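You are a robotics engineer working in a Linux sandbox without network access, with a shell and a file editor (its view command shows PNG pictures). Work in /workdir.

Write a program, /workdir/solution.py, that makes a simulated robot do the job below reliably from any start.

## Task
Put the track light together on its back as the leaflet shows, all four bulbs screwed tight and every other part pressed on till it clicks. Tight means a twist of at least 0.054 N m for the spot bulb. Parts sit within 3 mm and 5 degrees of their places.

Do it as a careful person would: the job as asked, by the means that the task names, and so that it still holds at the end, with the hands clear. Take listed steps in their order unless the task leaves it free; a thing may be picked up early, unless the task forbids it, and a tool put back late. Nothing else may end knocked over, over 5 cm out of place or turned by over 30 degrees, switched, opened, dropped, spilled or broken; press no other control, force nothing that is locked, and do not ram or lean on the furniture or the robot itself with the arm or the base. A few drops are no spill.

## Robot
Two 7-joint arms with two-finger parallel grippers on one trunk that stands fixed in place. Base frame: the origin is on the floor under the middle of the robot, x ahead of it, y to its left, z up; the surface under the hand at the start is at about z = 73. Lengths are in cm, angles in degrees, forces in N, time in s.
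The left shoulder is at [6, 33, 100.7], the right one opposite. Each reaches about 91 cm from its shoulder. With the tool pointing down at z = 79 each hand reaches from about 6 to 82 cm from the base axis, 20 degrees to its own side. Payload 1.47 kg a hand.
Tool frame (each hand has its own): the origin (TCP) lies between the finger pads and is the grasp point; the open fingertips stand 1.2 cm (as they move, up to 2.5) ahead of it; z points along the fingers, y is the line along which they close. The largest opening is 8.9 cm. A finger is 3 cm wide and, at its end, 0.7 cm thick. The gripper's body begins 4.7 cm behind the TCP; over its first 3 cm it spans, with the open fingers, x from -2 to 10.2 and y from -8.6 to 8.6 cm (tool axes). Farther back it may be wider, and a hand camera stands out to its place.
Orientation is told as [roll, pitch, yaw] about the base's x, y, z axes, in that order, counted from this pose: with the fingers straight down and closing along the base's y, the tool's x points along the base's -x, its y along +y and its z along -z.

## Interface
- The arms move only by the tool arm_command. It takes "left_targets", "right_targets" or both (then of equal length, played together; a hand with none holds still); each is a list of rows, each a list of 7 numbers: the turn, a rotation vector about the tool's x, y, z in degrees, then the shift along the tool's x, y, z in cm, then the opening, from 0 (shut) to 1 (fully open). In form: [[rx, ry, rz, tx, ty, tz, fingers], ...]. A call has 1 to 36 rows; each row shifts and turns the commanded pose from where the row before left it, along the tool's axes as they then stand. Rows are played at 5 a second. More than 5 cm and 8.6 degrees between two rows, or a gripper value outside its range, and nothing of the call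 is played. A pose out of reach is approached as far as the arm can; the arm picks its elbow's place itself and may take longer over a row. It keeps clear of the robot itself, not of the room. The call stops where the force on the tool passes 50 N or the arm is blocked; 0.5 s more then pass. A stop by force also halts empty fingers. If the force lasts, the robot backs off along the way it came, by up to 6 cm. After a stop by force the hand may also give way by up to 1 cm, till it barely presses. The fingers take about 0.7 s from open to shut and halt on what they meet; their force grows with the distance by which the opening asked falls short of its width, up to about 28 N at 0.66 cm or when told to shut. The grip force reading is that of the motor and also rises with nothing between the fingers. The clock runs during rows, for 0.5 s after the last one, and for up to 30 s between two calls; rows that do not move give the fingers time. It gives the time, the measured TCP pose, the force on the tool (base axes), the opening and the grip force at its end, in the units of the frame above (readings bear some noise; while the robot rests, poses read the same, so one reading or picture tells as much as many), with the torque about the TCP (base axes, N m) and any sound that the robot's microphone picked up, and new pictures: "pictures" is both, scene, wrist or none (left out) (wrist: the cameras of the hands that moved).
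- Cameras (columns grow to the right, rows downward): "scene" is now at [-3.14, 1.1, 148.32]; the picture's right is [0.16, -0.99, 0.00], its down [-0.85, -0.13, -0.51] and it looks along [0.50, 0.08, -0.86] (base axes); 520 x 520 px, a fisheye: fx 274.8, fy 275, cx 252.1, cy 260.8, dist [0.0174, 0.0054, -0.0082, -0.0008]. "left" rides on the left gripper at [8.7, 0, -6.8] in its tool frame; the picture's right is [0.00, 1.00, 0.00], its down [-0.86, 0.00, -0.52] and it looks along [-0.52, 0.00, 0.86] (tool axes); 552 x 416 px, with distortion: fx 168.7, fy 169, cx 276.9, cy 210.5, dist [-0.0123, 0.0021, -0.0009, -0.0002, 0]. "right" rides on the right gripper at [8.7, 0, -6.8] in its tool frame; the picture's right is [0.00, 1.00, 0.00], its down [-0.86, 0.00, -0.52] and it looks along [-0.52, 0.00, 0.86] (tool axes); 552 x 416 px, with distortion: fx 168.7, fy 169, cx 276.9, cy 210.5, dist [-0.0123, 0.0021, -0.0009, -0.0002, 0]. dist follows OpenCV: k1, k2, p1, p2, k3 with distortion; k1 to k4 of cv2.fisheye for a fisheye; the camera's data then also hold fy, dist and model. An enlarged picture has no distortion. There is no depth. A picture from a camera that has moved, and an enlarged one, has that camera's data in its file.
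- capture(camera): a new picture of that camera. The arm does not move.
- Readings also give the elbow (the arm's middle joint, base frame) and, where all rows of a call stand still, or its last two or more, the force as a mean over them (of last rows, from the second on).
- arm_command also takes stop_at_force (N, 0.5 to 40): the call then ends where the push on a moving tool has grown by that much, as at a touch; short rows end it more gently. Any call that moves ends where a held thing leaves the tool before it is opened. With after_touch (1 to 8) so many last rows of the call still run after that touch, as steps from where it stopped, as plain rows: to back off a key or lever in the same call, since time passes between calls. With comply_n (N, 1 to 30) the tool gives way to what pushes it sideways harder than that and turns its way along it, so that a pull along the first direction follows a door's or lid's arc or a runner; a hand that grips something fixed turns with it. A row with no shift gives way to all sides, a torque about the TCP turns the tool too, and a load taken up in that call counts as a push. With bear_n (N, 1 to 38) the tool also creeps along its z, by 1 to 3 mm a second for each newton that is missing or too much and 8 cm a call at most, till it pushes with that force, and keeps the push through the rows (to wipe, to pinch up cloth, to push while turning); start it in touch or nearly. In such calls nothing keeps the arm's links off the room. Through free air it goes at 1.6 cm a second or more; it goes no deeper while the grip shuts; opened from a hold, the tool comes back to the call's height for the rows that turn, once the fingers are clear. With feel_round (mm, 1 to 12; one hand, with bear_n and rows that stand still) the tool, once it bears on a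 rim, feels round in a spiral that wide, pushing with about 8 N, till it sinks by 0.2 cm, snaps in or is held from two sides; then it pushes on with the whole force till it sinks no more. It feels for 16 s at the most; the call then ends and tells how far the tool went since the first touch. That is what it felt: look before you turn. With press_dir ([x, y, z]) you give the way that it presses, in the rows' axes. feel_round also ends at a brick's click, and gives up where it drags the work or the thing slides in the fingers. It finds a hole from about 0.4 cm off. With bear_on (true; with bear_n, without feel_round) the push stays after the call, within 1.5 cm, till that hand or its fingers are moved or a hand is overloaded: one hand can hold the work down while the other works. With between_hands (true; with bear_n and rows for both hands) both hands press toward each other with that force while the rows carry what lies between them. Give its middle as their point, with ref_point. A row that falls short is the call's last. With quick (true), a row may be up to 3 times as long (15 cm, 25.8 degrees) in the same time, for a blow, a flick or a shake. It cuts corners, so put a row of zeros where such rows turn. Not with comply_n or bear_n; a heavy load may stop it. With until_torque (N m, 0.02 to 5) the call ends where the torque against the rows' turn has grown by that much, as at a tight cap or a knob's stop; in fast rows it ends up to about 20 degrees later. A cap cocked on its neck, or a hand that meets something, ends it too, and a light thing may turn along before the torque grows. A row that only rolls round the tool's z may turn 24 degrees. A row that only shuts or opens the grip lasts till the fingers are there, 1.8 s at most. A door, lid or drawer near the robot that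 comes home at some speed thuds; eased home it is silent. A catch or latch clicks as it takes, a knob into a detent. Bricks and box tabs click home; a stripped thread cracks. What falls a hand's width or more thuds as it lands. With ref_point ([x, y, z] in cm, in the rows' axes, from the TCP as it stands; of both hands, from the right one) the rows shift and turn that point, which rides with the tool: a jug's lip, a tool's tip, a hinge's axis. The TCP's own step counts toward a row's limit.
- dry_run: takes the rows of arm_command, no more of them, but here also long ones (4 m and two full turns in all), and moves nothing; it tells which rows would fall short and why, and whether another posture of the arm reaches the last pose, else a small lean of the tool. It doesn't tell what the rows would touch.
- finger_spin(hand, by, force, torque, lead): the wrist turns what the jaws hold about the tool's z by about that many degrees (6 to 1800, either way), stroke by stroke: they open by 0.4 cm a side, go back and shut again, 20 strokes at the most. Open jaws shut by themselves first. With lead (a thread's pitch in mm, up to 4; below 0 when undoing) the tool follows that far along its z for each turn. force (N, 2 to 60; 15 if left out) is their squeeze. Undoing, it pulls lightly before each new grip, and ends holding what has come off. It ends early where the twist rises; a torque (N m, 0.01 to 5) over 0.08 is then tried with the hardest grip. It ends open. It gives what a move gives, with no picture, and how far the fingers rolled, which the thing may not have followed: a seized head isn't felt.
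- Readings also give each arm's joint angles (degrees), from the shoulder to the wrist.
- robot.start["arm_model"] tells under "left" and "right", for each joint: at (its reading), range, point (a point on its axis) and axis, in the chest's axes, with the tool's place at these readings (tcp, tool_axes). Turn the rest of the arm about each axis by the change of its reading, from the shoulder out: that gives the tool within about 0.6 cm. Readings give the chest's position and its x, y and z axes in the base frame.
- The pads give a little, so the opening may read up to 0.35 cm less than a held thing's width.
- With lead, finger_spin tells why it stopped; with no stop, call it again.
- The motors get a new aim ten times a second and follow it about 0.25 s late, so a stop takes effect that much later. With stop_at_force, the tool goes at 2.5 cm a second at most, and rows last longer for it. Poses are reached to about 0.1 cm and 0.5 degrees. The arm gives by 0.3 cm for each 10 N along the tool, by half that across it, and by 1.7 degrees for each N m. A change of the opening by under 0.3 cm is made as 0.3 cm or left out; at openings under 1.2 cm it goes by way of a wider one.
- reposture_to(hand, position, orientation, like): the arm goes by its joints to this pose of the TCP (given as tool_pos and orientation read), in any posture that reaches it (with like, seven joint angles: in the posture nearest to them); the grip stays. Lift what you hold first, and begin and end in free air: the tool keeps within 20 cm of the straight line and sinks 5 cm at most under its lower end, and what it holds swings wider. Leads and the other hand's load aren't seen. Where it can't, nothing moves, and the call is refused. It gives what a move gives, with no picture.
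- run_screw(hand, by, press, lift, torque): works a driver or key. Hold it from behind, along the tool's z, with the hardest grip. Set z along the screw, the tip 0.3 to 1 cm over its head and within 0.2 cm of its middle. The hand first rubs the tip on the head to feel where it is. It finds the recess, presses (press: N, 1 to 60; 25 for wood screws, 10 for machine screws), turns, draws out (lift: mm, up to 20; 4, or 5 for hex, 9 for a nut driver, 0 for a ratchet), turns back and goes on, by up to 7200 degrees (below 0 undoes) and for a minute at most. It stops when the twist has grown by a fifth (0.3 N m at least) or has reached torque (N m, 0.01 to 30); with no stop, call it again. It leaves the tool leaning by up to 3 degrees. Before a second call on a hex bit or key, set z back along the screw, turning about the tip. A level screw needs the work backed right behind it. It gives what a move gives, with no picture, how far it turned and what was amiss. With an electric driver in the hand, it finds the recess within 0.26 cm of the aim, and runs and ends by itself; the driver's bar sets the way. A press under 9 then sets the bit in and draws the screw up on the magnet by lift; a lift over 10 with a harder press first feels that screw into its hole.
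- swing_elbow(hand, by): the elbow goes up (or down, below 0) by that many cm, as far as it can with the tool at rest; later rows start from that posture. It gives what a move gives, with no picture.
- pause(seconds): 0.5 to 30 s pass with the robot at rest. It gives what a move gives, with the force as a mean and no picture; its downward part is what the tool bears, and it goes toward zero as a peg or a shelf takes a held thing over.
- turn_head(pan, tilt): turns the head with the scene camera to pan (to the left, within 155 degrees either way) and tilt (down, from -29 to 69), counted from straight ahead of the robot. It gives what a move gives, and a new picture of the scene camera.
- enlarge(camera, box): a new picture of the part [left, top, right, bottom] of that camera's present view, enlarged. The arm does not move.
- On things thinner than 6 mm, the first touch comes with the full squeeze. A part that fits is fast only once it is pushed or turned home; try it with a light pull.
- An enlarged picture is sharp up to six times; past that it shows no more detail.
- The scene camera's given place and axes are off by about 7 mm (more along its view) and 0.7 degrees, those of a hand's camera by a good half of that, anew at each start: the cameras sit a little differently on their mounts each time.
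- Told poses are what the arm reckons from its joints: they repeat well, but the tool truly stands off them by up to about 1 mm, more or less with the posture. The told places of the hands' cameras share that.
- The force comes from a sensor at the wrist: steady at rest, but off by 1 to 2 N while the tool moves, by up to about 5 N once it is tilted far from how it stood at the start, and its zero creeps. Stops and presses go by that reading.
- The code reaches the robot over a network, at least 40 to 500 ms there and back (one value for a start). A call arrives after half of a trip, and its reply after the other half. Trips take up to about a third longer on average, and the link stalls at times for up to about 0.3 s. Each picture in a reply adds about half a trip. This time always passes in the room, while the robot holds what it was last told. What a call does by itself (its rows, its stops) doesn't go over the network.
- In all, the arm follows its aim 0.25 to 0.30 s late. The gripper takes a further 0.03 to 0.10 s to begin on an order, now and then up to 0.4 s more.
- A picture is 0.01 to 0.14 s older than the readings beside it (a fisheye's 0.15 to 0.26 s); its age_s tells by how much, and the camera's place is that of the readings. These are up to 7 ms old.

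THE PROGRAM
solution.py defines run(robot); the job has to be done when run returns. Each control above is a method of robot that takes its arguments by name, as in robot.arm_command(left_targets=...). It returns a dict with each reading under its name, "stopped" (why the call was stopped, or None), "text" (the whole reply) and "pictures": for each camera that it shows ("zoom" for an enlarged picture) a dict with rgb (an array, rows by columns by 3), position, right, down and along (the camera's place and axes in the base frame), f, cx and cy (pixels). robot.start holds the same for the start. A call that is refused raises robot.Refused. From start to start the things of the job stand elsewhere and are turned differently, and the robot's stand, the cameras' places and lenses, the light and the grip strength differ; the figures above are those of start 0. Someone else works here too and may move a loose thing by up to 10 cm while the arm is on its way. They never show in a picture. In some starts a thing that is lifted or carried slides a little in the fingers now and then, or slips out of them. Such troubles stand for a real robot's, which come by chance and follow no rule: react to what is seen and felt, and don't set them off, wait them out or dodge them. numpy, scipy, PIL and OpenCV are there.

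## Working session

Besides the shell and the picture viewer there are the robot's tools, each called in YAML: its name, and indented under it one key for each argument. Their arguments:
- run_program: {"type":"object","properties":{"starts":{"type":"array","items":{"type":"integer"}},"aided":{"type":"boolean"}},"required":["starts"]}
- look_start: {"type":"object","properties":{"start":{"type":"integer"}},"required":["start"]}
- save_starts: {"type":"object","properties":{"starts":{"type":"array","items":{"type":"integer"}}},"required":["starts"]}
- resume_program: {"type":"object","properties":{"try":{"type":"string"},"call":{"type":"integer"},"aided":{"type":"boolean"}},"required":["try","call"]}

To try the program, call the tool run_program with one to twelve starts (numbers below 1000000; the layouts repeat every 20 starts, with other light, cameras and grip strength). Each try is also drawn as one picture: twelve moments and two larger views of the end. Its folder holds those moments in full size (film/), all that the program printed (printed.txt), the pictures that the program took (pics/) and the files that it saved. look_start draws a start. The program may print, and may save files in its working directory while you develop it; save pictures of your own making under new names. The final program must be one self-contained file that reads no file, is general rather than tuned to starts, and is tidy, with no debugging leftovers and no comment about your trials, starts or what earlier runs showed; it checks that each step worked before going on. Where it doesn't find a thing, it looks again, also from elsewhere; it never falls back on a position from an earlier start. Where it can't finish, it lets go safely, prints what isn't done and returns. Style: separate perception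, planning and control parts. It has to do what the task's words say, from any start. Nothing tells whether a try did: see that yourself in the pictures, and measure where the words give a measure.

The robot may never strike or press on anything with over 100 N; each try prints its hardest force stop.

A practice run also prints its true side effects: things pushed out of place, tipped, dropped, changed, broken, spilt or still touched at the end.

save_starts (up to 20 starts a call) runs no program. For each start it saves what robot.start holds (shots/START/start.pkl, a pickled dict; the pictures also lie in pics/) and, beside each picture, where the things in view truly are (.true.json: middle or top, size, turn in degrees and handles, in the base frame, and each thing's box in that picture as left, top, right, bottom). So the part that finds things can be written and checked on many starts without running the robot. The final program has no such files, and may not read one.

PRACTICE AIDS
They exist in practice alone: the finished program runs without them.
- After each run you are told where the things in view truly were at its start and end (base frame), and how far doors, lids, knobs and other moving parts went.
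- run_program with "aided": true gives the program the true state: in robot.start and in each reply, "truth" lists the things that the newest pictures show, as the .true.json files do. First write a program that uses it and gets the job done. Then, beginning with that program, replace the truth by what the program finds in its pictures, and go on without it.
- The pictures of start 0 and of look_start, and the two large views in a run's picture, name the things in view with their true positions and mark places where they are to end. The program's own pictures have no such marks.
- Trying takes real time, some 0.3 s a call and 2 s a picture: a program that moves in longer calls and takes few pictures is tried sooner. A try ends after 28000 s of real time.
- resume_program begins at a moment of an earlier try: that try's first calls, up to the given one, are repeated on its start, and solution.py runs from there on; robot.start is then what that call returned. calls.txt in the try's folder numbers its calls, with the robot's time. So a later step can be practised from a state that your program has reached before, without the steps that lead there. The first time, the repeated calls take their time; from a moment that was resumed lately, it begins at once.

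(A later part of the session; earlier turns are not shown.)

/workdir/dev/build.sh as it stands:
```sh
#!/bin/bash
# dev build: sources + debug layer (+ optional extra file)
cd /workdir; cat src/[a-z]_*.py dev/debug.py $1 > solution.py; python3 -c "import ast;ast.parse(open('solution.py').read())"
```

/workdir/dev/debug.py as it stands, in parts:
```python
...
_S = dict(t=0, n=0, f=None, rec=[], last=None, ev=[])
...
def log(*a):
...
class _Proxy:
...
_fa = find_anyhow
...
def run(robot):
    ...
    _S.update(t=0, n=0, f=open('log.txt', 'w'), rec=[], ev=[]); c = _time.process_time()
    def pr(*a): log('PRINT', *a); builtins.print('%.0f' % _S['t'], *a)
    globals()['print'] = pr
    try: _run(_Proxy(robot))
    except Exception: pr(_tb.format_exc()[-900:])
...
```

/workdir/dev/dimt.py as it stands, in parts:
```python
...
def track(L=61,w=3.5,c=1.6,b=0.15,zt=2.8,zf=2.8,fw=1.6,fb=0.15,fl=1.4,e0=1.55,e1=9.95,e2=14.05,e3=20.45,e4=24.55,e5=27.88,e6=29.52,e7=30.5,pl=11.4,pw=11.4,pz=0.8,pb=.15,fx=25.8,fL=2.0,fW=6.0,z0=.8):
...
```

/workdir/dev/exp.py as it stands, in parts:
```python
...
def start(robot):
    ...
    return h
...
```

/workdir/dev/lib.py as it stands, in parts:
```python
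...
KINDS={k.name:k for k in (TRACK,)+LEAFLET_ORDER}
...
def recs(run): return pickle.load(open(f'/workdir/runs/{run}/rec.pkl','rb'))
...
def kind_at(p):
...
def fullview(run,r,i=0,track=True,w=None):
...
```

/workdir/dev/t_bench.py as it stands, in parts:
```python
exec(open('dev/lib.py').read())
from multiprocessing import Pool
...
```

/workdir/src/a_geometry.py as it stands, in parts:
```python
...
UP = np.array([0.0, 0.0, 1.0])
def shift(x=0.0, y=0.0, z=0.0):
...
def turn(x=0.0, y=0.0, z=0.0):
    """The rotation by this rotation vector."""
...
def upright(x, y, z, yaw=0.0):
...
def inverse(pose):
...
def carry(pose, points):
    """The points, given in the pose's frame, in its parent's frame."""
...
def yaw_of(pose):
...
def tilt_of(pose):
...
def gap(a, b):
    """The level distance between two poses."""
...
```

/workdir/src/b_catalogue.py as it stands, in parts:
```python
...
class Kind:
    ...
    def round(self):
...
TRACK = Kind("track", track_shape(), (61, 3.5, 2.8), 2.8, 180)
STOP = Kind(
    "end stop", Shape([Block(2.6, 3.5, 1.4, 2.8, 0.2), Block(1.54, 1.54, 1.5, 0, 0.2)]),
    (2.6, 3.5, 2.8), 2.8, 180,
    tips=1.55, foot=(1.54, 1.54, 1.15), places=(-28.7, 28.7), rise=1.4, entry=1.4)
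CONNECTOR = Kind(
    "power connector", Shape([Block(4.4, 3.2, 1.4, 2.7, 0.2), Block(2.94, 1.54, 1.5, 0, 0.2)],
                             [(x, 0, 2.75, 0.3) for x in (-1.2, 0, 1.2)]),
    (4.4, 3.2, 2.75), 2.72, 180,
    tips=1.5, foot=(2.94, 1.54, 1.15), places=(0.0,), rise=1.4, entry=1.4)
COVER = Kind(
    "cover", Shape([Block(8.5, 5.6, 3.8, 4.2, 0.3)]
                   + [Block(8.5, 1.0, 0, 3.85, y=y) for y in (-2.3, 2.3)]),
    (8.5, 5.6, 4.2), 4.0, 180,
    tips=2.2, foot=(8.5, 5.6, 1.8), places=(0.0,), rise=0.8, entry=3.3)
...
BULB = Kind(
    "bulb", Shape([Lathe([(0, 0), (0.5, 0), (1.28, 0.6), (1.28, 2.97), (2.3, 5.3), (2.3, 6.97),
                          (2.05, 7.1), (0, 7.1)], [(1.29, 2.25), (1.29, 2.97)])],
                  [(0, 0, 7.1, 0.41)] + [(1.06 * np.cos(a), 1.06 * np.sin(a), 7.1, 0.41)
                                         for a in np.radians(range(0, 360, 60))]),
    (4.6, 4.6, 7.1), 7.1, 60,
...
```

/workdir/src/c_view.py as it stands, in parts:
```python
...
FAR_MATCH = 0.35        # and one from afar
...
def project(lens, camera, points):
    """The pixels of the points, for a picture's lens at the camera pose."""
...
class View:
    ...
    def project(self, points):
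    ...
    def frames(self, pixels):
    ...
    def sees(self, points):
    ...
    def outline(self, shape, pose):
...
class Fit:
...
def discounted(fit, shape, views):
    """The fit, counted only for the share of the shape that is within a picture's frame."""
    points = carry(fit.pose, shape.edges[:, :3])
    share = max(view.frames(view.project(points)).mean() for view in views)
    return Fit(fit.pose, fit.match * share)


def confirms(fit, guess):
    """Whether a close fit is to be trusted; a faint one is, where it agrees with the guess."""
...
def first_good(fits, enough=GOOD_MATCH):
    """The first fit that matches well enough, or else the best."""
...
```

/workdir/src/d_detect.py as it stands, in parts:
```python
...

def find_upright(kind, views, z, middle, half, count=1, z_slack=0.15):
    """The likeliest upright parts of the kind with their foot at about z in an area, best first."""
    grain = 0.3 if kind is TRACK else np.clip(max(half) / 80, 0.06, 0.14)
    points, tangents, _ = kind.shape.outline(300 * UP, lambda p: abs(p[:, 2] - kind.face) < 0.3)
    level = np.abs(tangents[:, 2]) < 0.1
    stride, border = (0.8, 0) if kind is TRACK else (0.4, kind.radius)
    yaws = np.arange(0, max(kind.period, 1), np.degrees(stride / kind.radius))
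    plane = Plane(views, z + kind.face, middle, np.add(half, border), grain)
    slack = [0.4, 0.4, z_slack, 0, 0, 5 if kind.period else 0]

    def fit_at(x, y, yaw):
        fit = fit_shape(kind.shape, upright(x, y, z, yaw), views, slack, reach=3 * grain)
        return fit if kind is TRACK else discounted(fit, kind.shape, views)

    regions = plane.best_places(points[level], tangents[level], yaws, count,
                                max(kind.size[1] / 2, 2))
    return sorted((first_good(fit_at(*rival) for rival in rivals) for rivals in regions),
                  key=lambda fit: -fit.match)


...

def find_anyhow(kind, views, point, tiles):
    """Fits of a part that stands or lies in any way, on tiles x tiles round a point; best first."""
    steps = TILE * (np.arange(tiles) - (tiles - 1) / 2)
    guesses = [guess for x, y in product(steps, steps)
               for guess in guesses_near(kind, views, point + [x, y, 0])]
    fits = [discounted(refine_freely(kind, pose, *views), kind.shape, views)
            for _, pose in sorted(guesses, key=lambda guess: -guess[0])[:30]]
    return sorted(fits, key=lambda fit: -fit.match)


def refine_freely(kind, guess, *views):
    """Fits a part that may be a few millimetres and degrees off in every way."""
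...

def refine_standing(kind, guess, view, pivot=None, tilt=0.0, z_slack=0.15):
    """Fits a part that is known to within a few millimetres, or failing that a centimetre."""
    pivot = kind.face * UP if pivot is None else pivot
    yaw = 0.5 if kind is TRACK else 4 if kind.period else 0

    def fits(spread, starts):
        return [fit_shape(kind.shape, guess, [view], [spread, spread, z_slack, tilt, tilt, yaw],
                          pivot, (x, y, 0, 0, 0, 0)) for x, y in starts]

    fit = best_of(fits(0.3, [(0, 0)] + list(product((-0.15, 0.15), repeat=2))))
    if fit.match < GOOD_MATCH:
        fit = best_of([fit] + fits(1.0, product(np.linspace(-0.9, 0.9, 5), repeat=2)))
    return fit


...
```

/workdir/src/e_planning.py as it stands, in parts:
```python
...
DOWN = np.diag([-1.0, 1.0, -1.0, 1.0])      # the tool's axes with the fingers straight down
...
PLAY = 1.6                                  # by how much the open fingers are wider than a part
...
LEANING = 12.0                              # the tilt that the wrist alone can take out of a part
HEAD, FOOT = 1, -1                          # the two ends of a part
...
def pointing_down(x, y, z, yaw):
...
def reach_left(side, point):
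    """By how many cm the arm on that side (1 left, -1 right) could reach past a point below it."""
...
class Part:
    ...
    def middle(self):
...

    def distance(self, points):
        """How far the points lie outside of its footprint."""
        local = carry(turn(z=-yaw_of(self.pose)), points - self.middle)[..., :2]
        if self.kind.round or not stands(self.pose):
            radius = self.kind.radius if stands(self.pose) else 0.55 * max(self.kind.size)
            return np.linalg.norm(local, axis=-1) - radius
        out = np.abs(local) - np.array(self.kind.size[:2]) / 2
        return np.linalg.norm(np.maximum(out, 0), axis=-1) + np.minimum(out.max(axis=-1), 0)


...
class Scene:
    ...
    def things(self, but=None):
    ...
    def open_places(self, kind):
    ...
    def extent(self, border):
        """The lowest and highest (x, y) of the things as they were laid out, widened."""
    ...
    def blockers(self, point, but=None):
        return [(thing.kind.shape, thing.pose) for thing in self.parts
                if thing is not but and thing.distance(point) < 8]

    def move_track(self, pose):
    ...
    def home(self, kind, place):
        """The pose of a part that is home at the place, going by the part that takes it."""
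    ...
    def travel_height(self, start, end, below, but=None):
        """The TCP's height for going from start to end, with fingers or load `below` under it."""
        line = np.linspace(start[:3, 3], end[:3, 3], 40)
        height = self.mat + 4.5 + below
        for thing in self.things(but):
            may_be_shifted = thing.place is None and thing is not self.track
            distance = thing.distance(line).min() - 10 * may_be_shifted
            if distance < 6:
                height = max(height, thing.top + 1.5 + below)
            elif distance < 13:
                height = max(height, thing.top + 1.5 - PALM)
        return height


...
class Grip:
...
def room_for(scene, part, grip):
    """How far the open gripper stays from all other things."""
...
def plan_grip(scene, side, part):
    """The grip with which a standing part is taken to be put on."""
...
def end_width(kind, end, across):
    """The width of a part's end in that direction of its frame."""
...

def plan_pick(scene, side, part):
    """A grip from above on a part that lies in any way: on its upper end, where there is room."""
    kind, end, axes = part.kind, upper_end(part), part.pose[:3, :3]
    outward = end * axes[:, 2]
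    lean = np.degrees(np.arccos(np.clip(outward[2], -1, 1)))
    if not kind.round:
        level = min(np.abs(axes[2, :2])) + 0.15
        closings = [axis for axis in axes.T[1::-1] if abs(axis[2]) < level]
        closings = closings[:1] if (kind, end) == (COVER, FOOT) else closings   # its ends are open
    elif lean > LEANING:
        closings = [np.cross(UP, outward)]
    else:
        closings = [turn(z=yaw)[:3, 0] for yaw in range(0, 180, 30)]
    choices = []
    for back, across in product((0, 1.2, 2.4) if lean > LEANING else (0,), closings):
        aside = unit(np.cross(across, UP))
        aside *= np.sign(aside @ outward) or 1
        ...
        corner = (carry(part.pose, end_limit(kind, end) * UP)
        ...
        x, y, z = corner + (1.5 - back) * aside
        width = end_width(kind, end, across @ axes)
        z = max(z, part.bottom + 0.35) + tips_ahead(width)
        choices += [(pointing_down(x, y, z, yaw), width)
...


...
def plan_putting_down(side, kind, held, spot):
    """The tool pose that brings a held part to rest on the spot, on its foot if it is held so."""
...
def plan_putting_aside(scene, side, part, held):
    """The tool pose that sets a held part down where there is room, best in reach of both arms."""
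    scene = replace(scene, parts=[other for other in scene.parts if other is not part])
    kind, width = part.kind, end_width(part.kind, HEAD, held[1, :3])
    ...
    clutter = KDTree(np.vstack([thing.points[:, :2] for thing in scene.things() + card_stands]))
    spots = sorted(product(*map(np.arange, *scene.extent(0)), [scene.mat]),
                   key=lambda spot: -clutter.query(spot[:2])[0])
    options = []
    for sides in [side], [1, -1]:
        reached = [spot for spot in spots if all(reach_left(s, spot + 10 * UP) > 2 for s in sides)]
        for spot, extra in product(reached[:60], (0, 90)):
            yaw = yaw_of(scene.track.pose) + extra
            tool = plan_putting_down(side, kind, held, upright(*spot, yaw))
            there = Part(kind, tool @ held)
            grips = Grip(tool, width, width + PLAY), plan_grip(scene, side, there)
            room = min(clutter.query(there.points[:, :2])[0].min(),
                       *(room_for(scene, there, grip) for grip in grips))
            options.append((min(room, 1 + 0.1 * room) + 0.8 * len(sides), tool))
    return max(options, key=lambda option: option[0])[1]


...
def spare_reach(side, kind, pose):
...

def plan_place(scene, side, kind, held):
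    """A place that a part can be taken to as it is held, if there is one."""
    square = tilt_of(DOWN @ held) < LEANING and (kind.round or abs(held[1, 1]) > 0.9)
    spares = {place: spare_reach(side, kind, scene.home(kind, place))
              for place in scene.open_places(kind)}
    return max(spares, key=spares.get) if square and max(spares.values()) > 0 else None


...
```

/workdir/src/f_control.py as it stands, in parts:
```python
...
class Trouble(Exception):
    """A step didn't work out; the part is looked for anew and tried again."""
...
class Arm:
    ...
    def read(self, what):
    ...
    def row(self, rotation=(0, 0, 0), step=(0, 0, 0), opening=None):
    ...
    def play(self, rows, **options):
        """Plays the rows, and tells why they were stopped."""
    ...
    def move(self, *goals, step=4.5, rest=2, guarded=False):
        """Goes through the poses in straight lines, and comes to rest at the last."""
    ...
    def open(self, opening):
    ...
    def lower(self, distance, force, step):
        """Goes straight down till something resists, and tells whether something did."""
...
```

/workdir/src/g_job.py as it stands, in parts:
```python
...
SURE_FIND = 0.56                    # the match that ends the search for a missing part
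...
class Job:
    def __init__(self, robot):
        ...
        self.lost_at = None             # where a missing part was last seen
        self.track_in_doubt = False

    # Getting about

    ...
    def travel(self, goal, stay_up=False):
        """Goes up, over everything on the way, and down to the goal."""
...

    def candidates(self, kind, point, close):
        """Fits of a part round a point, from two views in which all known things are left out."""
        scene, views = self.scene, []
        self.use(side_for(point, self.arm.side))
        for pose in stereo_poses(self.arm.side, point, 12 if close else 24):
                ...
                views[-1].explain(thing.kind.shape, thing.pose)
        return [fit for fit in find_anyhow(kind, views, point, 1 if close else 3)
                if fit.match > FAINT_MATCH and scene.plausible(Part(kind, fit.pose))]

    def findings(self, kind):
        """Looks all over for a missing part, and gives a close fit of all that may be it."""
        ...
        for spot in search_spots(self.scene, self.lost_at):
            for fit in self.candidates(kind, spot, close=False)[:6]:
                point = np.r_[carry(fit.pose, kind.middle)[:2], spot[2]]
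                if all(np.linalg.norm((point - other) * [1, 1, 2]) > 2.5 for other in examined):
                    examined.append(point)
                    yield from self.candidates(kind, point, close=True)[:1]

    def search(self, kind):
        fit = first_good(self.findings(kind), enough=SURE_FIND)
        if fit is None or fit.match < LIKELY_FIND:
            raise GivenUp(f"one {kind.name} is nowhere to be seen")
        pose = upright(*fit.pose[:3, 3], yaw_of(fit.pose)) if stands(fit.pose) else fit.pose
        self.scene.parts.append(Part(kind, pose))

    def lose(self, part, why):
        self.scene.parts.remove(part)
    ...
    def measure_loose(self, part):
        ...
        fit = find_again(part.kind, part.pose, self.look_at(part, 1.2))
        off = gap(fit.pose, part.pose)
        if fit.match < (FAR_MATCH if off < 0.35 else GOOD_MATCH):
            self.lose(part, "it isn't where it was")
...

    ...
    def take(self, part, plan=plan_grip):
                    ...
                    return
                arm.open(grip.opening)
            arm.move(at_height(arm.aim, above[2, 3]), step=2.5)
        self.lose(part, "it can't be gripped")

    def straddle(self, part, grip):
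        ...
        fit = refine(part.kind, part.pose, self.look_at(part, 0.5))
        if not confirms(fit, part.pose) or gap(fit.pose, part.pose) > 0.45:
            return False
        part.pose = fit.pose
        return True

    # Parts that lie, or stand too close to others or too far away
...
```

```bash
cd /workdir && cat > dev/sub.py <<'E'
def sub(p,*pairs):
    s=open(p).read()
    for a,b in pairs:
        assert s.count(a)==1,(p,a,s.count(a))
        s=s.replace(a,b)
    open(p,'w').write(s)
E
python3 - <<'E'
exec(open('dev/sub.py').read())
sub('src/c_view.py',
('''    """The fit, counted only for the share of the shape that is within a picture's frame."""
    points = carry(fit.pose, shape.edges[:, :3])
    share = max(view.frames(view.project(points)).mean() for view in views)
    return Fit(fit.pose, fit.match * share)
''','''    """The fit, counted only for the share of the outline that is in sight in one of the views."""
    shares = []
    for view in views:
        points, _, weights = shape.outline(carry(inverse(fit.pose), view.pose[:3, 3]))
        shares.append(weights @ view.sees(carry(fit.pose, points)) / max(weights.sum(), 1))
    return Fit(fit.pose, fit.match * max(shares))
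'''))
sub('src/d_detect.py',
('''def find_anyhow(kind, views, point, tiles):
''','''def find_anyhow(kind, views, point, tiles, hunches):
'''),
('''    fits = [discounted(refine_freely(kind, pose, *views), kind.shape, views)
            for _, pose in sorted(guesses, key=lambda guess: -guess[0])[:30]]
''','''    poses = hunches + [pose for _, pose in sorted(guesses, key=lambda guess: -guess[0])[:30]]
    fits = [discounted(refine_freely(kind, pose, *views), kind.shape, views) for pose in poses]
'''))
sub('src/e_planning.py',
('''    def distance(self, points):
''','''    def way_to(self, pose):
        """The level distance by which its middle would move if it lay at that pose."""
        return float(np.linalg.norm((carry(pose, self.kind.middle) - self.middle)[:2]))

    def distance(self, points):
'''),
('''for thing in self.parts
                if thing is not but and thing.distance(point) < 8]
''','''for thing in self.things(but)
                if thing.distance(point) < 8]
'''),
('''def plan_pick(scene, side, part):
    """A grip from above on a part that lies in any way: on its upper end, where there is room."""
''','''def plan_pick(scene, side, part, backs=(0, 1.2, 2.4)):
    """A grip from above on a part that lies in any way.

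    It is on the upper end, or where there is no room for that, `backs` cm toward the other.
    """
'''),
("product((0, 1.2, 2.4) if lean > LEANING else (0,), closings)","product(backs if lean > LEANING else (0,), closings)"),
("        width = end_width(kind, end, across @ axes)\n","        width = end_width(kind, HEAD if back else end, across @ axes)\n"),
('''    """The tool pose that sets a held part down where there is room, best in reach of both arms."""
''','''    """The tool pose that sets a held part down where there is room to take it up again.

    That is within the other arm's reach too, if this one gets to no place for it.
    """
'''),
('''    spots = sorted(product(*map(np.arange, *scene.extent(0)), [scene.mat]),
                   key=lambda spot: -clutter.query(spot[:2])[0])
    options = []
    for sides in [side], [1, -1]:
        reached = [spot for spot in spots if all(reach_left(s, spot + 10 * UP) > 2 for s in sides)]
        for spot, extra in product(reached[:60], (0, 90)):
            yaw = yaw_of(scene.track.pose) + extra
            tool = plan_putting_down(side, kind, held, upright(*spot, yaw))
            there = Part(kind, tool @ held)
            grips = Grip(tool, width, width + PLAY), plan_grip(scene, side, there)
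            room = min(clutter.query(there.points[:, :2])[0].min(),
                       *(room_for(scene, there, grip) for grip in grips))
            options.append((min(room, 1 + 0.1 * room) + 0.8 * len(sides), tool))
    return max(options, key=lambda option: option[0])[1]
''','''    sides = [side] if nearest_place(scene, side, kind) is not None else [1, -1]
    spots = sorted((spot for spot in product(*map(np.arange, *scene.extent(0)), [scene.mat])
                    if all(reach_left(arm, spot + 10 * UP) > 2 for arm in sides)),
                   key=lambda spot: -clutter.query(spot[:2])[0])

    def room(tool):
        there = Part(kind, tool @ held)
        again = (plan_grip(scene, side, there) if tilt_of(there.pose) < LEANING
                 else plan_pick(scene, side, there, backs=(0,)))
        return min(clutter.query(there.points[:, :2])[0].min(), room_for(scene, there, again),
                   room_for(scene, there, Grip(tool, width, width + PLAY)))

    along = yaw_of(scene.track.pose)
    return max((plan_putting_down(side, kind, held, upright(*spot, along + extra))
                for spot, extra in product(spots[:100], (0, 90))), key=room)
'''),
('''def plan_place(scene, side, kind, held):
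    """A place that a part can be taken to as it is held, if there is one."""
    square = tilt_of(DOWN @ held) < LEANING and (kind.round or abs(held[1, 1]) > 0.9)
    spares = {place: spare_reach(side, kind, scene.home(kind, place))
              for place in scene.open_places(kind)}
    return max(spares, key=spares.get) if square and max(spares.values()) > 0 else None
''','''def nearest_place(scene, side, kind):
    """The open place that an arm reaches most easily, if it reaches one."""
    spares = {place: spare_reach(side, kind, scene.home(kind, place))
              for place in scene.open_places(kind)}
    return max(spares, key=spares.get) if max(spares.values()) > 0 else None


def plan_place(scene, side, kind, held):
    """A place that a part can be taken to as it is held, if there is one."""
    square = tilt_of(DOWN @ held) < LEANING and (kind.round or abs(held[1, 1]) > 0.9)
    return nearest_place(scene, side, kind) if square else None
'''))
sub('src/g_job.py',
('''        self.track_in_doubt = False

    # Getting''','''        self.finds = []                 # where searches have found missing parts before
        self.track_in_doubt = False

    # Getting'''),
('''    def candidates(self, kind, point, close):
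        """Fits of a part round a point, from two views in which all known things are left out."""
        scene, views = self.scene, []
''','''    def candidates(self, kind, point, hunches):
        """Fits of a part round a point, from two views in which all known things are left out.

        The views are from afar, or from close by if there are hunches about its pose.
        """
        scene, views, close = self.scene, [], bool(hunches)
'''),
("find_anyhow(kind, views, point, 1 if close else 3)","find_anyhow(kind, views, point, 1 if close else 3, hunches)"),
('''            for fit in self.candidates(kind, spot, close=False)[:6]:
                point = np.r_[carry(fit.pose, kind.middle)[:2], spot[2]]
                if all(np.linalg.norm((point - other) * [1, 1, 2]) > 2.5 for other in examined):
                    examined.append(point)
                    yield from self.candidates(kind, point, close=True)[:1]

    def search(self, kind):
        fit = first_good(self.findings(kind), enough=SURE_FIND)
''','''            hunches = [fit.pose for fit in self.candidates(kind, spot, [])[:6]]
            for hunch in hunches:
                point = np.r_[carry(hunch, kind.middle)[:2], spot[2]]
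                if all(np.linalg.norm((point - other) * [1, 1, 2]) > 2.5 for other in examined):
                    examined.append(point)
                    yield from self.candidates(kind, point, hunches)[:1]

    def weighed(self, kind, fit):
        """A find counts more near where the part was, and less where one has come to nothing."""
        part = Part(kind, fit.pose)
        near = part.distance(self.lost_at) < 10
        tried = sum(part.way_to(find.pose) < 1.5 for find in self.finds if find.kind is kind)
        return Fit(fit.pose, fit.match + 0.05 * near - 0.05 * tried)

    def search(self, kind):
        fit = first_good((self.weighed(kind, fit) for fit in self.findings(kind)), SURE_FIND)
'''),
('''        self.scene.parts.append(Part(kind, pose))
''','''        self.scene.parts.append(Part(kind, pose))
        self.finds.append(Part(kind, pose))
'''),
("        off = gap(fit.pose, part.pose)\n","        off = part.way_to(fit.pose)\n"),
("                arm.open(grip.opening)\n","                arm.open(max(grip.opening, arm.width + 1))\n"),
('''        if not confirms(fit, part.pose) or gap(fit.pose, part.pose) > 0.45:
            return False
        part.pose = fit.pose
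        return True
''','''        there = fit.match > FAR_MATCH and part.way_to(fit.pose) < 0.45
        if there and confirms(fit, part.pose):
            part.pose = fit.pose
        return there
'''))
sub('dev/debug.py',
("def find_anyhow(kind, views, point, tiles):\n    out = _fa(kind, views, point, tiles);","def find_anyhow(kind, views, point, tiles, hunches):\n    out = _fa(kind, views, point, tiles, hunches);"))
E
awk 'length>100{print FILENAME": "FNR": "length}' src/*.py
cat > /tmp/s.py <<'E'
exec(open('dev/lib.py').read())
for run in ('027_start24','027_start9'):
    rs=[r for r in recs(run) if r['fn']=='find_anyhow' and r['kind']=='bulb']
    far=rs[0]; r=[r for r in rs if r['args'][1]==1][0]
    vs=[fullview(run,r,i) for i in (0,1)]
    for p,m in far['out'][:3]:
        f=discounted(refine_freely(BULB,p,*vs),BULB.shape,vs); print(run,round(m,2),'->',round(f.match,2),carry(f.pose,BULB.middle),f.pose[:3,2])
# regression: track as blocker, new discount
for run in ('027_start20','026_start22'):
    out={}
    for r in recs(run):
        k=KINDS[r['kind']]
        if r['fn']=='refine_standing' and k is not TRACK and kind_at(r['out'][0][0]) and r['guess'][0,3]>62:
            v=fullview(run,r); f=refine_standing(k,r['guess'],v,*r['args'],**r['kw'])
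            out.setdefault(k.name,[]).append((round(f.match-r['out'][0][1],2),np.abs(f.pose[:3,3]-r['out'][0][0][:3,3]).max().round(2)))
        if r['fn']=='find_upright' and k is not TRACK:
            vs=[fullview(run,r,i,track=False,w=8.8 if len(r['views'])>1 else None) for i in range(len(r['views']))]
            out.setdefault('share '+k.name,[]).append(min(round(discounted(Fit(p,1),k.shape,vs).match,2) for p,m in r['out'][:len(k.places)]))
    for k,v in out.items(): print(run,k,str(v if 'share' not in k else sorted(v)[:6]).replace('np.float64',''))
E
python3 /tmp/s.py
```

```text
027_start24 0.57 -> 0.62 [ 49.498 -22.802  78.255] [0.999 0.03  0.015]
027_start24 0.54 -> 0.62 [ 49.498 -22.802  78.255] [0.999 0.03  0.015]
027_start24 0.42 -> 0.62 [ 49.498 -22.803  78.252] [0.999 0.03  0.015]
027_start9 0.57 -> 0.05 [45.387 35.275 78.214] [ 0.068  0.095 -0.993]
027_start9 0.48 -> 0.55 [45.511 24.222 78.449] [0.082 0.972 0.221]
027_start9 0.47 -> 0.56 [45.511 24.222 78.448] [0.082 0.972 0.22 ]
027_start20 share bulb [(0.85), (0.86), (0.86), (0.87), (0.96), (0.98)]
027_start20 share holder [(1.0), (1.0), (1.0), (1.0), (1.0)]
027_start20 share shade [(0.92), (1.0), (1.0), (1.0), (1.0), (1.0)]
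027_start20 share cover [(1.0), (1.0)]
027_start20 share adapter [(0.86), (1.0), (1.0), (1.0), (1.0), (1.0)]
027_start20 share power connector [(1.0), (1.0)]
027_start20 share end stop [(1.0), (1.0), (1.0)]
027_start20 end stop [(0.0, (0.0)), (-0.0, (0.0)), (-0.0, (0.0)), (0.11, (0.0)), (0.0, (0.0)), (0.0, (0.0)), (0.0, (0.0)), (0.09, (0.0))]
027_start20 power connector [(-0.0, (0.0)), (0.0, (0.0)), (0.0, (0.0)), (0.07, (0.01)), (0.0, (0.0))]
027_start20 cover [(0.0, (0.0)), (-0.0, (0.0)), (-0.0, (0.0)), (0.07, (0.0))]
027_start20 adapter [(-0.0, (0.0)), (0.0, (0.0)), (0.0, (0.0)), (-0.0, (0.0)), (0.0, (0.0)), (0.0, (0.0)), (0.0, (0.0)), (-0.0, (0.01))]
027_start20 holder [(-0.0, (0.0)), (-0.0, (0.0)), (-0.0, (0.0)), (0.0, (0.0)), (0.03, (0.0)), (-0.0, (0.0)), (-0.0, (0.0)), (-0.0, (0.0))]
027_start20 bulb [(0.0, (0.0)), (0.0, (0.0)), (0.0, (0.0)), (-0.0, (0.0)), (-0.0, (0.0)), (0.0, (0.0)), (0.0, (0.0)), (-0.0, (0.0))]
027_start20 shade [(-0.0, (0.0)), (0.0, (0.0)), (-0.0, (0.0)), (0.0, (0.0)), (0.0, (0.0)), (-0.0, (0.0)), (-0.0, (0.0)), (0.0, (0.0))]
026_start22 share bulb [(0.84), (0.84), (0.85), (0.86), (0.96), (0.97)]
026_start22 share holder [(1.0), (1.0), (1.0), (1.0), (1.0)]
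026_start22 share shade [(1.0), (1.0), (1.0), (1.0), (1.0)]
026_start22 share cover [(1.0), (1.0)]
026_start22 share adapter [(1.0), (1.0), (1.0), (1.0), (1.0)]
026_start22 share power connector [(1.0), (1.0)]
026_start22 share end stop [(1.0), (1.0), (1.0)]
026_start22 end stop [(0.0, (0.0)), (-0.0, (0.0)), (-0.0, (0.0)), (0.11, (0.0)), (-0.0, (0.0)), (-0.0, (0.0)), (0.0, (0.0)), (0.09, (0.0))]
026_start22 power connector [(-0.0, (0.0)), (-0.0, (0.0)), (0.0, (0.0)), (-0.0, (0.0)), (-0.0, (0.0))]
026_start22 cover [(0.0, (0.0)), (0.0, (0.0)), (0.0, (0.0)), (0.08, (0.0))]
026_start22 adapter [(0.0, (0.0)), (-0.0, (0.0)), (-0.0, (0.0)), (-0.0, (0.0)), (-0.0, (0.0)), (0.0, (0.0)), (-0.0, (0.0)), (-0.0, (0.0))]
026_start22 holder [(-0.0, (0.0)), (-0.0, (0.0)), (0.0, (0.0)), (0.0, (0.0)), (0.04, (0.0)), (0.0, (0.0)), (0.02, (0.0)), (0.0, (0.0))]
026_start22 bulb [(-0.0, (0.0)), (-0.0, (0.0)), (-0.0, (0.0)), (0.0, (0.0)), (-0.0, (0.0)), (0.0, (0.0)), (-0.0, (0.0)), (-0.0, (0.0))]
026_start22 shade [(0.0, (0.0)), (0.0, (0.0)), (0.0, (0.0)), (0.0, (0.0)), (-0.0, (0.0)), (0.0, (0.0)), (0.0, (0.0)), (-0.0, (0.0))]
```

```bash
cd /workdir && cat > /tmp/s.py <<'E'
import glob,re
n=0
for f in sorted(glob.glob('runs/0*_start*/log.txt')):
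    if int(f[5:8])<19: continue
    n+=1; L=open(f).read().split('\n'); last=''; inst=None
    for i,l in enumerate(L):
        if '===== install' in l: inst=l
        m=re.search(r'find_again (.*) -> <(\S+) (\S+) (\S+) .*m=(\S+)',l)
        if m and inst and float(m[5])>.6:
            q=re.search(r'<(\S+) (\S+)',inst); d=((float(q[1])-float(m[2]))**2+(float(q[2])-float(m[3]))**2)**.5
            if .8<d<4: print(f[5:-8],'shifted',l[:80],round(d,1))
            inst=None
        if 'PRINT' in l:
            if ("isn't where" in l and 'toppled' not in last and 'turned over' not in last and 'slipped' not in last and "isn't where" not in last and "gripped" not in last) or 'slipped' in l:
                nx=[x for x in L[i:] if re.search(r'install|pick_up',x)]
                print(f[5:-8],l[:70],'| was',(re.findall(r'<[^>]*>',inst or '') or [''])[0],'| next',nx[0][12:95] if nx else '')
            last=l
print(n)
E
python3 /tmp/s.py
```

```text
019_start25  155.4 #75 PRINT end stop: it slipped out of the fingers | was  | next 
019_start26  147.8 #69 PRINT end stop: it isn't where it was | was  | next 
019_start26  249.1 #121 PRINT cover: it isn't where it was | was  | next 
022_start40  137.3 #80 PRINT end stop: it isn't where it was | was <70.86 39.32 74.61 y89.9 t-0.0,-0.0> | next ==== install end stop<70.78 43.55 74.73 y90.0 t0.0,-0.0> 28.70
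022_start42  100.5 #63 PRINT end stop: it slipped out of the fingers | was <70.88 -35.55 74.80 y90.8 t0.0,0.0> | next ==== install end stop<71.03 -35.66 74.73 y90.0 t0.0,0.0> -28.70
022_start46  137.5 #79 PRINT end stop: it isn't where it was | was <70.81 39.21 74.67 y89.6 t0.0,-0.0> | next ==== install end stop<68.88 41.30 74.73 y84.7 t-0.0,0.0> 28.70
022_start47  398.9 #224 PRINT holder: it slipped out of the fingers | was <45.48 16.90 74.72 y0.0 t-0.0,-0.0> | next ===== install holder<45.27 16.85 74.88 y0.0 t-0.0,-0.0> 22.50
022_start53  114.4 #58 PRINT end stop: it isn't where it was | was <70.58 -35.64 74.80 y90.3 t0.0,-0.0> | next ==== install end stop<68.30 -39.89 74.78 y90.0 t-0.0,-0.0> -28.70
024_start0  133.1 #72 PRINT T it isn't where it was | was  | next 
024_start1  136.2 #71 PRINT T it isn't where it was | was  | next 
024_start20  128.8 #71 PRINT T it isn't where it was | was  | next 
024_start22  139.9 #71 PRINT T it isn't where it was | was  | next 
024_start28  164.9 #72 PRINT T it isn't where it was | was  | next 
024_start3  160.7 #72 PRINT T it isn't where it was | was  | next 
024_start30  129.1 #72 PRINT T it isn't where it was | was  | next 
024_start31  163.3 #72 PRINT T it isn't where it was | was  | next 
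024_start5  139.3 #73 PRINT T it isn't where it was | was  | next 
024_start9  137.9 #72 PRINT T it isn't where it was | was  | next 
025_start0  134.3 #74 PRINT T it isn't where it was | was  | next 
025_start0  379.9 #164 PRINT T it isn't where it was | was  | next 
025_start1  142.4 #74 PRINT T it isn't where it was | was  | next 
025_start1  224.5 #96 PRINT T it isn't where it was | was  | next 
025_start1  308.6 #120 PRINT T it isn't where it was | was  | next 
025_start2  142.4 #74 PRINT T it isn't where it was | was  | next 
025_start20  133.3 #73 PRINT T it isn't where it was | was  | next 
025_start22  248.7 #103 PRINT T it isn't where it was | was  | next 
025_start22 1774.9 #436 PRINT T it isn't where it was | was  | next 
025_start22 2361.7 #591 PRINT T it isn't where it was | was  | next 
025_start28  167.3 #74 PRINT T it isn't where it was | was  | next 
025_start3  161.1 #74 PRINT T it isn't where it was | was  | next 
025_start30  135.0 #75 PRINT T it isn't where it was | was  | next 
025_start31  244.2 #99 PRINT T it slipped in the fingers | was  | next 
025_start31  249.7 #103 PRINT T it isn't where it was | was  | next 
025_start9  136.6 #73 PRINT T it isn't where it was | was  | next 
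026_start0 shifted  610.1 #259    find_again end stop -> <70.77 40.22 77.53 y90.6 t-0.1,1.7> m=0.86 1.0
026_start1 shifted  617.5 #314    find_again holder -> <48.76 -13.67 74.71 y0.0 t0.0,0.0> m=0.90 3.2
026_start2 shifted  105.9 #59    find_again end stop -> <69.56 -32.55 74.44 y-0.7 t-0.0,0.0> m=0.66 3.6
026_start2 shifted  264.2 #139    find_again cover -> <61.79 -33.98 74.77 y90.1 t-0.0,-0.0> m=0.62 3.1
026_start30 shifted  186.1 #105    find_again end stop -> <69.59 39.25 75.16 y-89.8 t-51.1,0.2> m=0. 1.2
026_start30  193.0 #110 PRINT end stop: it slipped in the fingers | was  | next >>> pick_up end stop<69.54 39.19 84.61 y-90.7 t-51.1,-0.1>
026_start30 shifted  675.4 #360    find_again holder -> <46.43 -13.49 74.74 y0.0 t-0.0,0.0> m=0.82 1.0
026_start5  698.1 #349 PRINT holder: it slipped in the fingers | was  | next ===== install holder<45.56 -4.14 74.80 y0.0 t0.0,0.0> -12.00
026_start5 shifted  709.0 #353    find_again holder -> <44.54 -4.07 74.74 y-0.0 t-0.0,0.0> m=0.89 1.0
026_start9  371.3 #204 PRINT adapter: it slipped in the fingers | was  | next ===== install adapter<54.56 16.93 74.76 y89.9 t0.0,0.0> 12.00
027_start0 shifted  212.7 #112    find_again end stop -> <70.84 40.09 77.55 y86.6 t0.2,2.0> m=0.90 0.8
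027_start45  108.0 #59 PRINT end stop: it isn't where it was | was <70.94 -35.64 74.73 y90.6 t-0.0,0.0> | next ==== install end stop<70.91 39.09 74.63 y90.1 t-0.0,0.0> 28.70
69
```

```bash
cd /workdir && cp -r src dev/bak/src_028 && cat > dev/x_rand.py <<'E'


# ---- dev: early parts moved and toppled at random; ends after the cover
import os as _os, re as _re
_rng = np.random.default_rng(int(_re.search(r'start(\d+)', _os.getcwd())[1]) + 1000 * RND)
_left = {STOP: 3, CONNECTOR: 1, COVER: int(_rng.random() < 0.5)}
_home = {}
LEAFLET_ORDER = (STOP, CONNECTOR, COVER)
_install = Job.install
def _inst(job, part, place):
    kind, arm, sc = part.kind, job.arm, job.scene
    if _left[kind]:
        _left[kind] -= 1
        if not job.load: job.take(part)
        orig = min((t for t in sc.laid_out if t.kind is kind), key=lambda t: abs(t.middle[1] - 30 * arm.side)).middle
        for _ in range(999):
            a = _rng.uniform(0, 6.283); p = orig + _rng.uniform(2, 10) * np.array([np.cos(a), np.sin(a), 0])
            if min(t.distance(p) for t in sc.things(part)) > kind.radius * 0.9 + 0.2 and reach_left(arm.side, p + 8 * UP) > 0: break
        fall = _rng.random() < 0.75
        t0 = pointing_down(p[0], p[1], sc.mat + kind.tips + 2.4, arm.side * (90 + _rng.uniform(-50, 50)))
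        job.travel(shift(z=9) @ t0, stay_up=True)
        if fall:
            how = _rng.choice(list('ppr')); ang = _rng.uniform(50, 65)
            cands = [t0 @ (turn(y=s * ang) if how == 'p' else turn(x=s * ang)) for s in (1, -1)]
            t1 = max(cands, key=lambda t: t[2, 0] if how == 'p' else t[0, 2]); clear = 0.5 if how == 'p' else 3.5
        else: t1, clear = t0, -0.3
        print('TEST', kind.name[:5], p[:2].round(1), fall and how)
        arm.move(shift(z=9) @ t1); arm.lower(9 - clear, 4, 0.6)
        job.load = None
        arm.open(arm.width + 0.5); arm.open(arm.width + 1); arm.play([arm.row()] * 2)
        arm.move(shift(z=9) @ t1); arm.move(shift(z=11) @ t0)
        part.pose = upright(orig[0], orig[1], sc.mat, 90)
        raise Trouble('toppled')
    return _install(job, part, place)
Job.install = _inst
MOST_SETBACKS = 16
E
sed -i 's/RND/0/' dev/x_rand.py
python3 - <<'E'
s=open('/workdir/dev/debug.py').read()
s=s.replace("def pr(*a): log('PRINT', *a); builtins.print('%.0f' % _S['t'], *a)","def pr(*a):\n        log('PRINT', *a)\n        if 'toppled' not in str(a): builtins.print('%.0f' % _S['t'], *a)")
open('/workdir/dev/debug.py','w').write(s)
E
dev/build.sh dev/x_rand.py
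```

```text
(no output)
```

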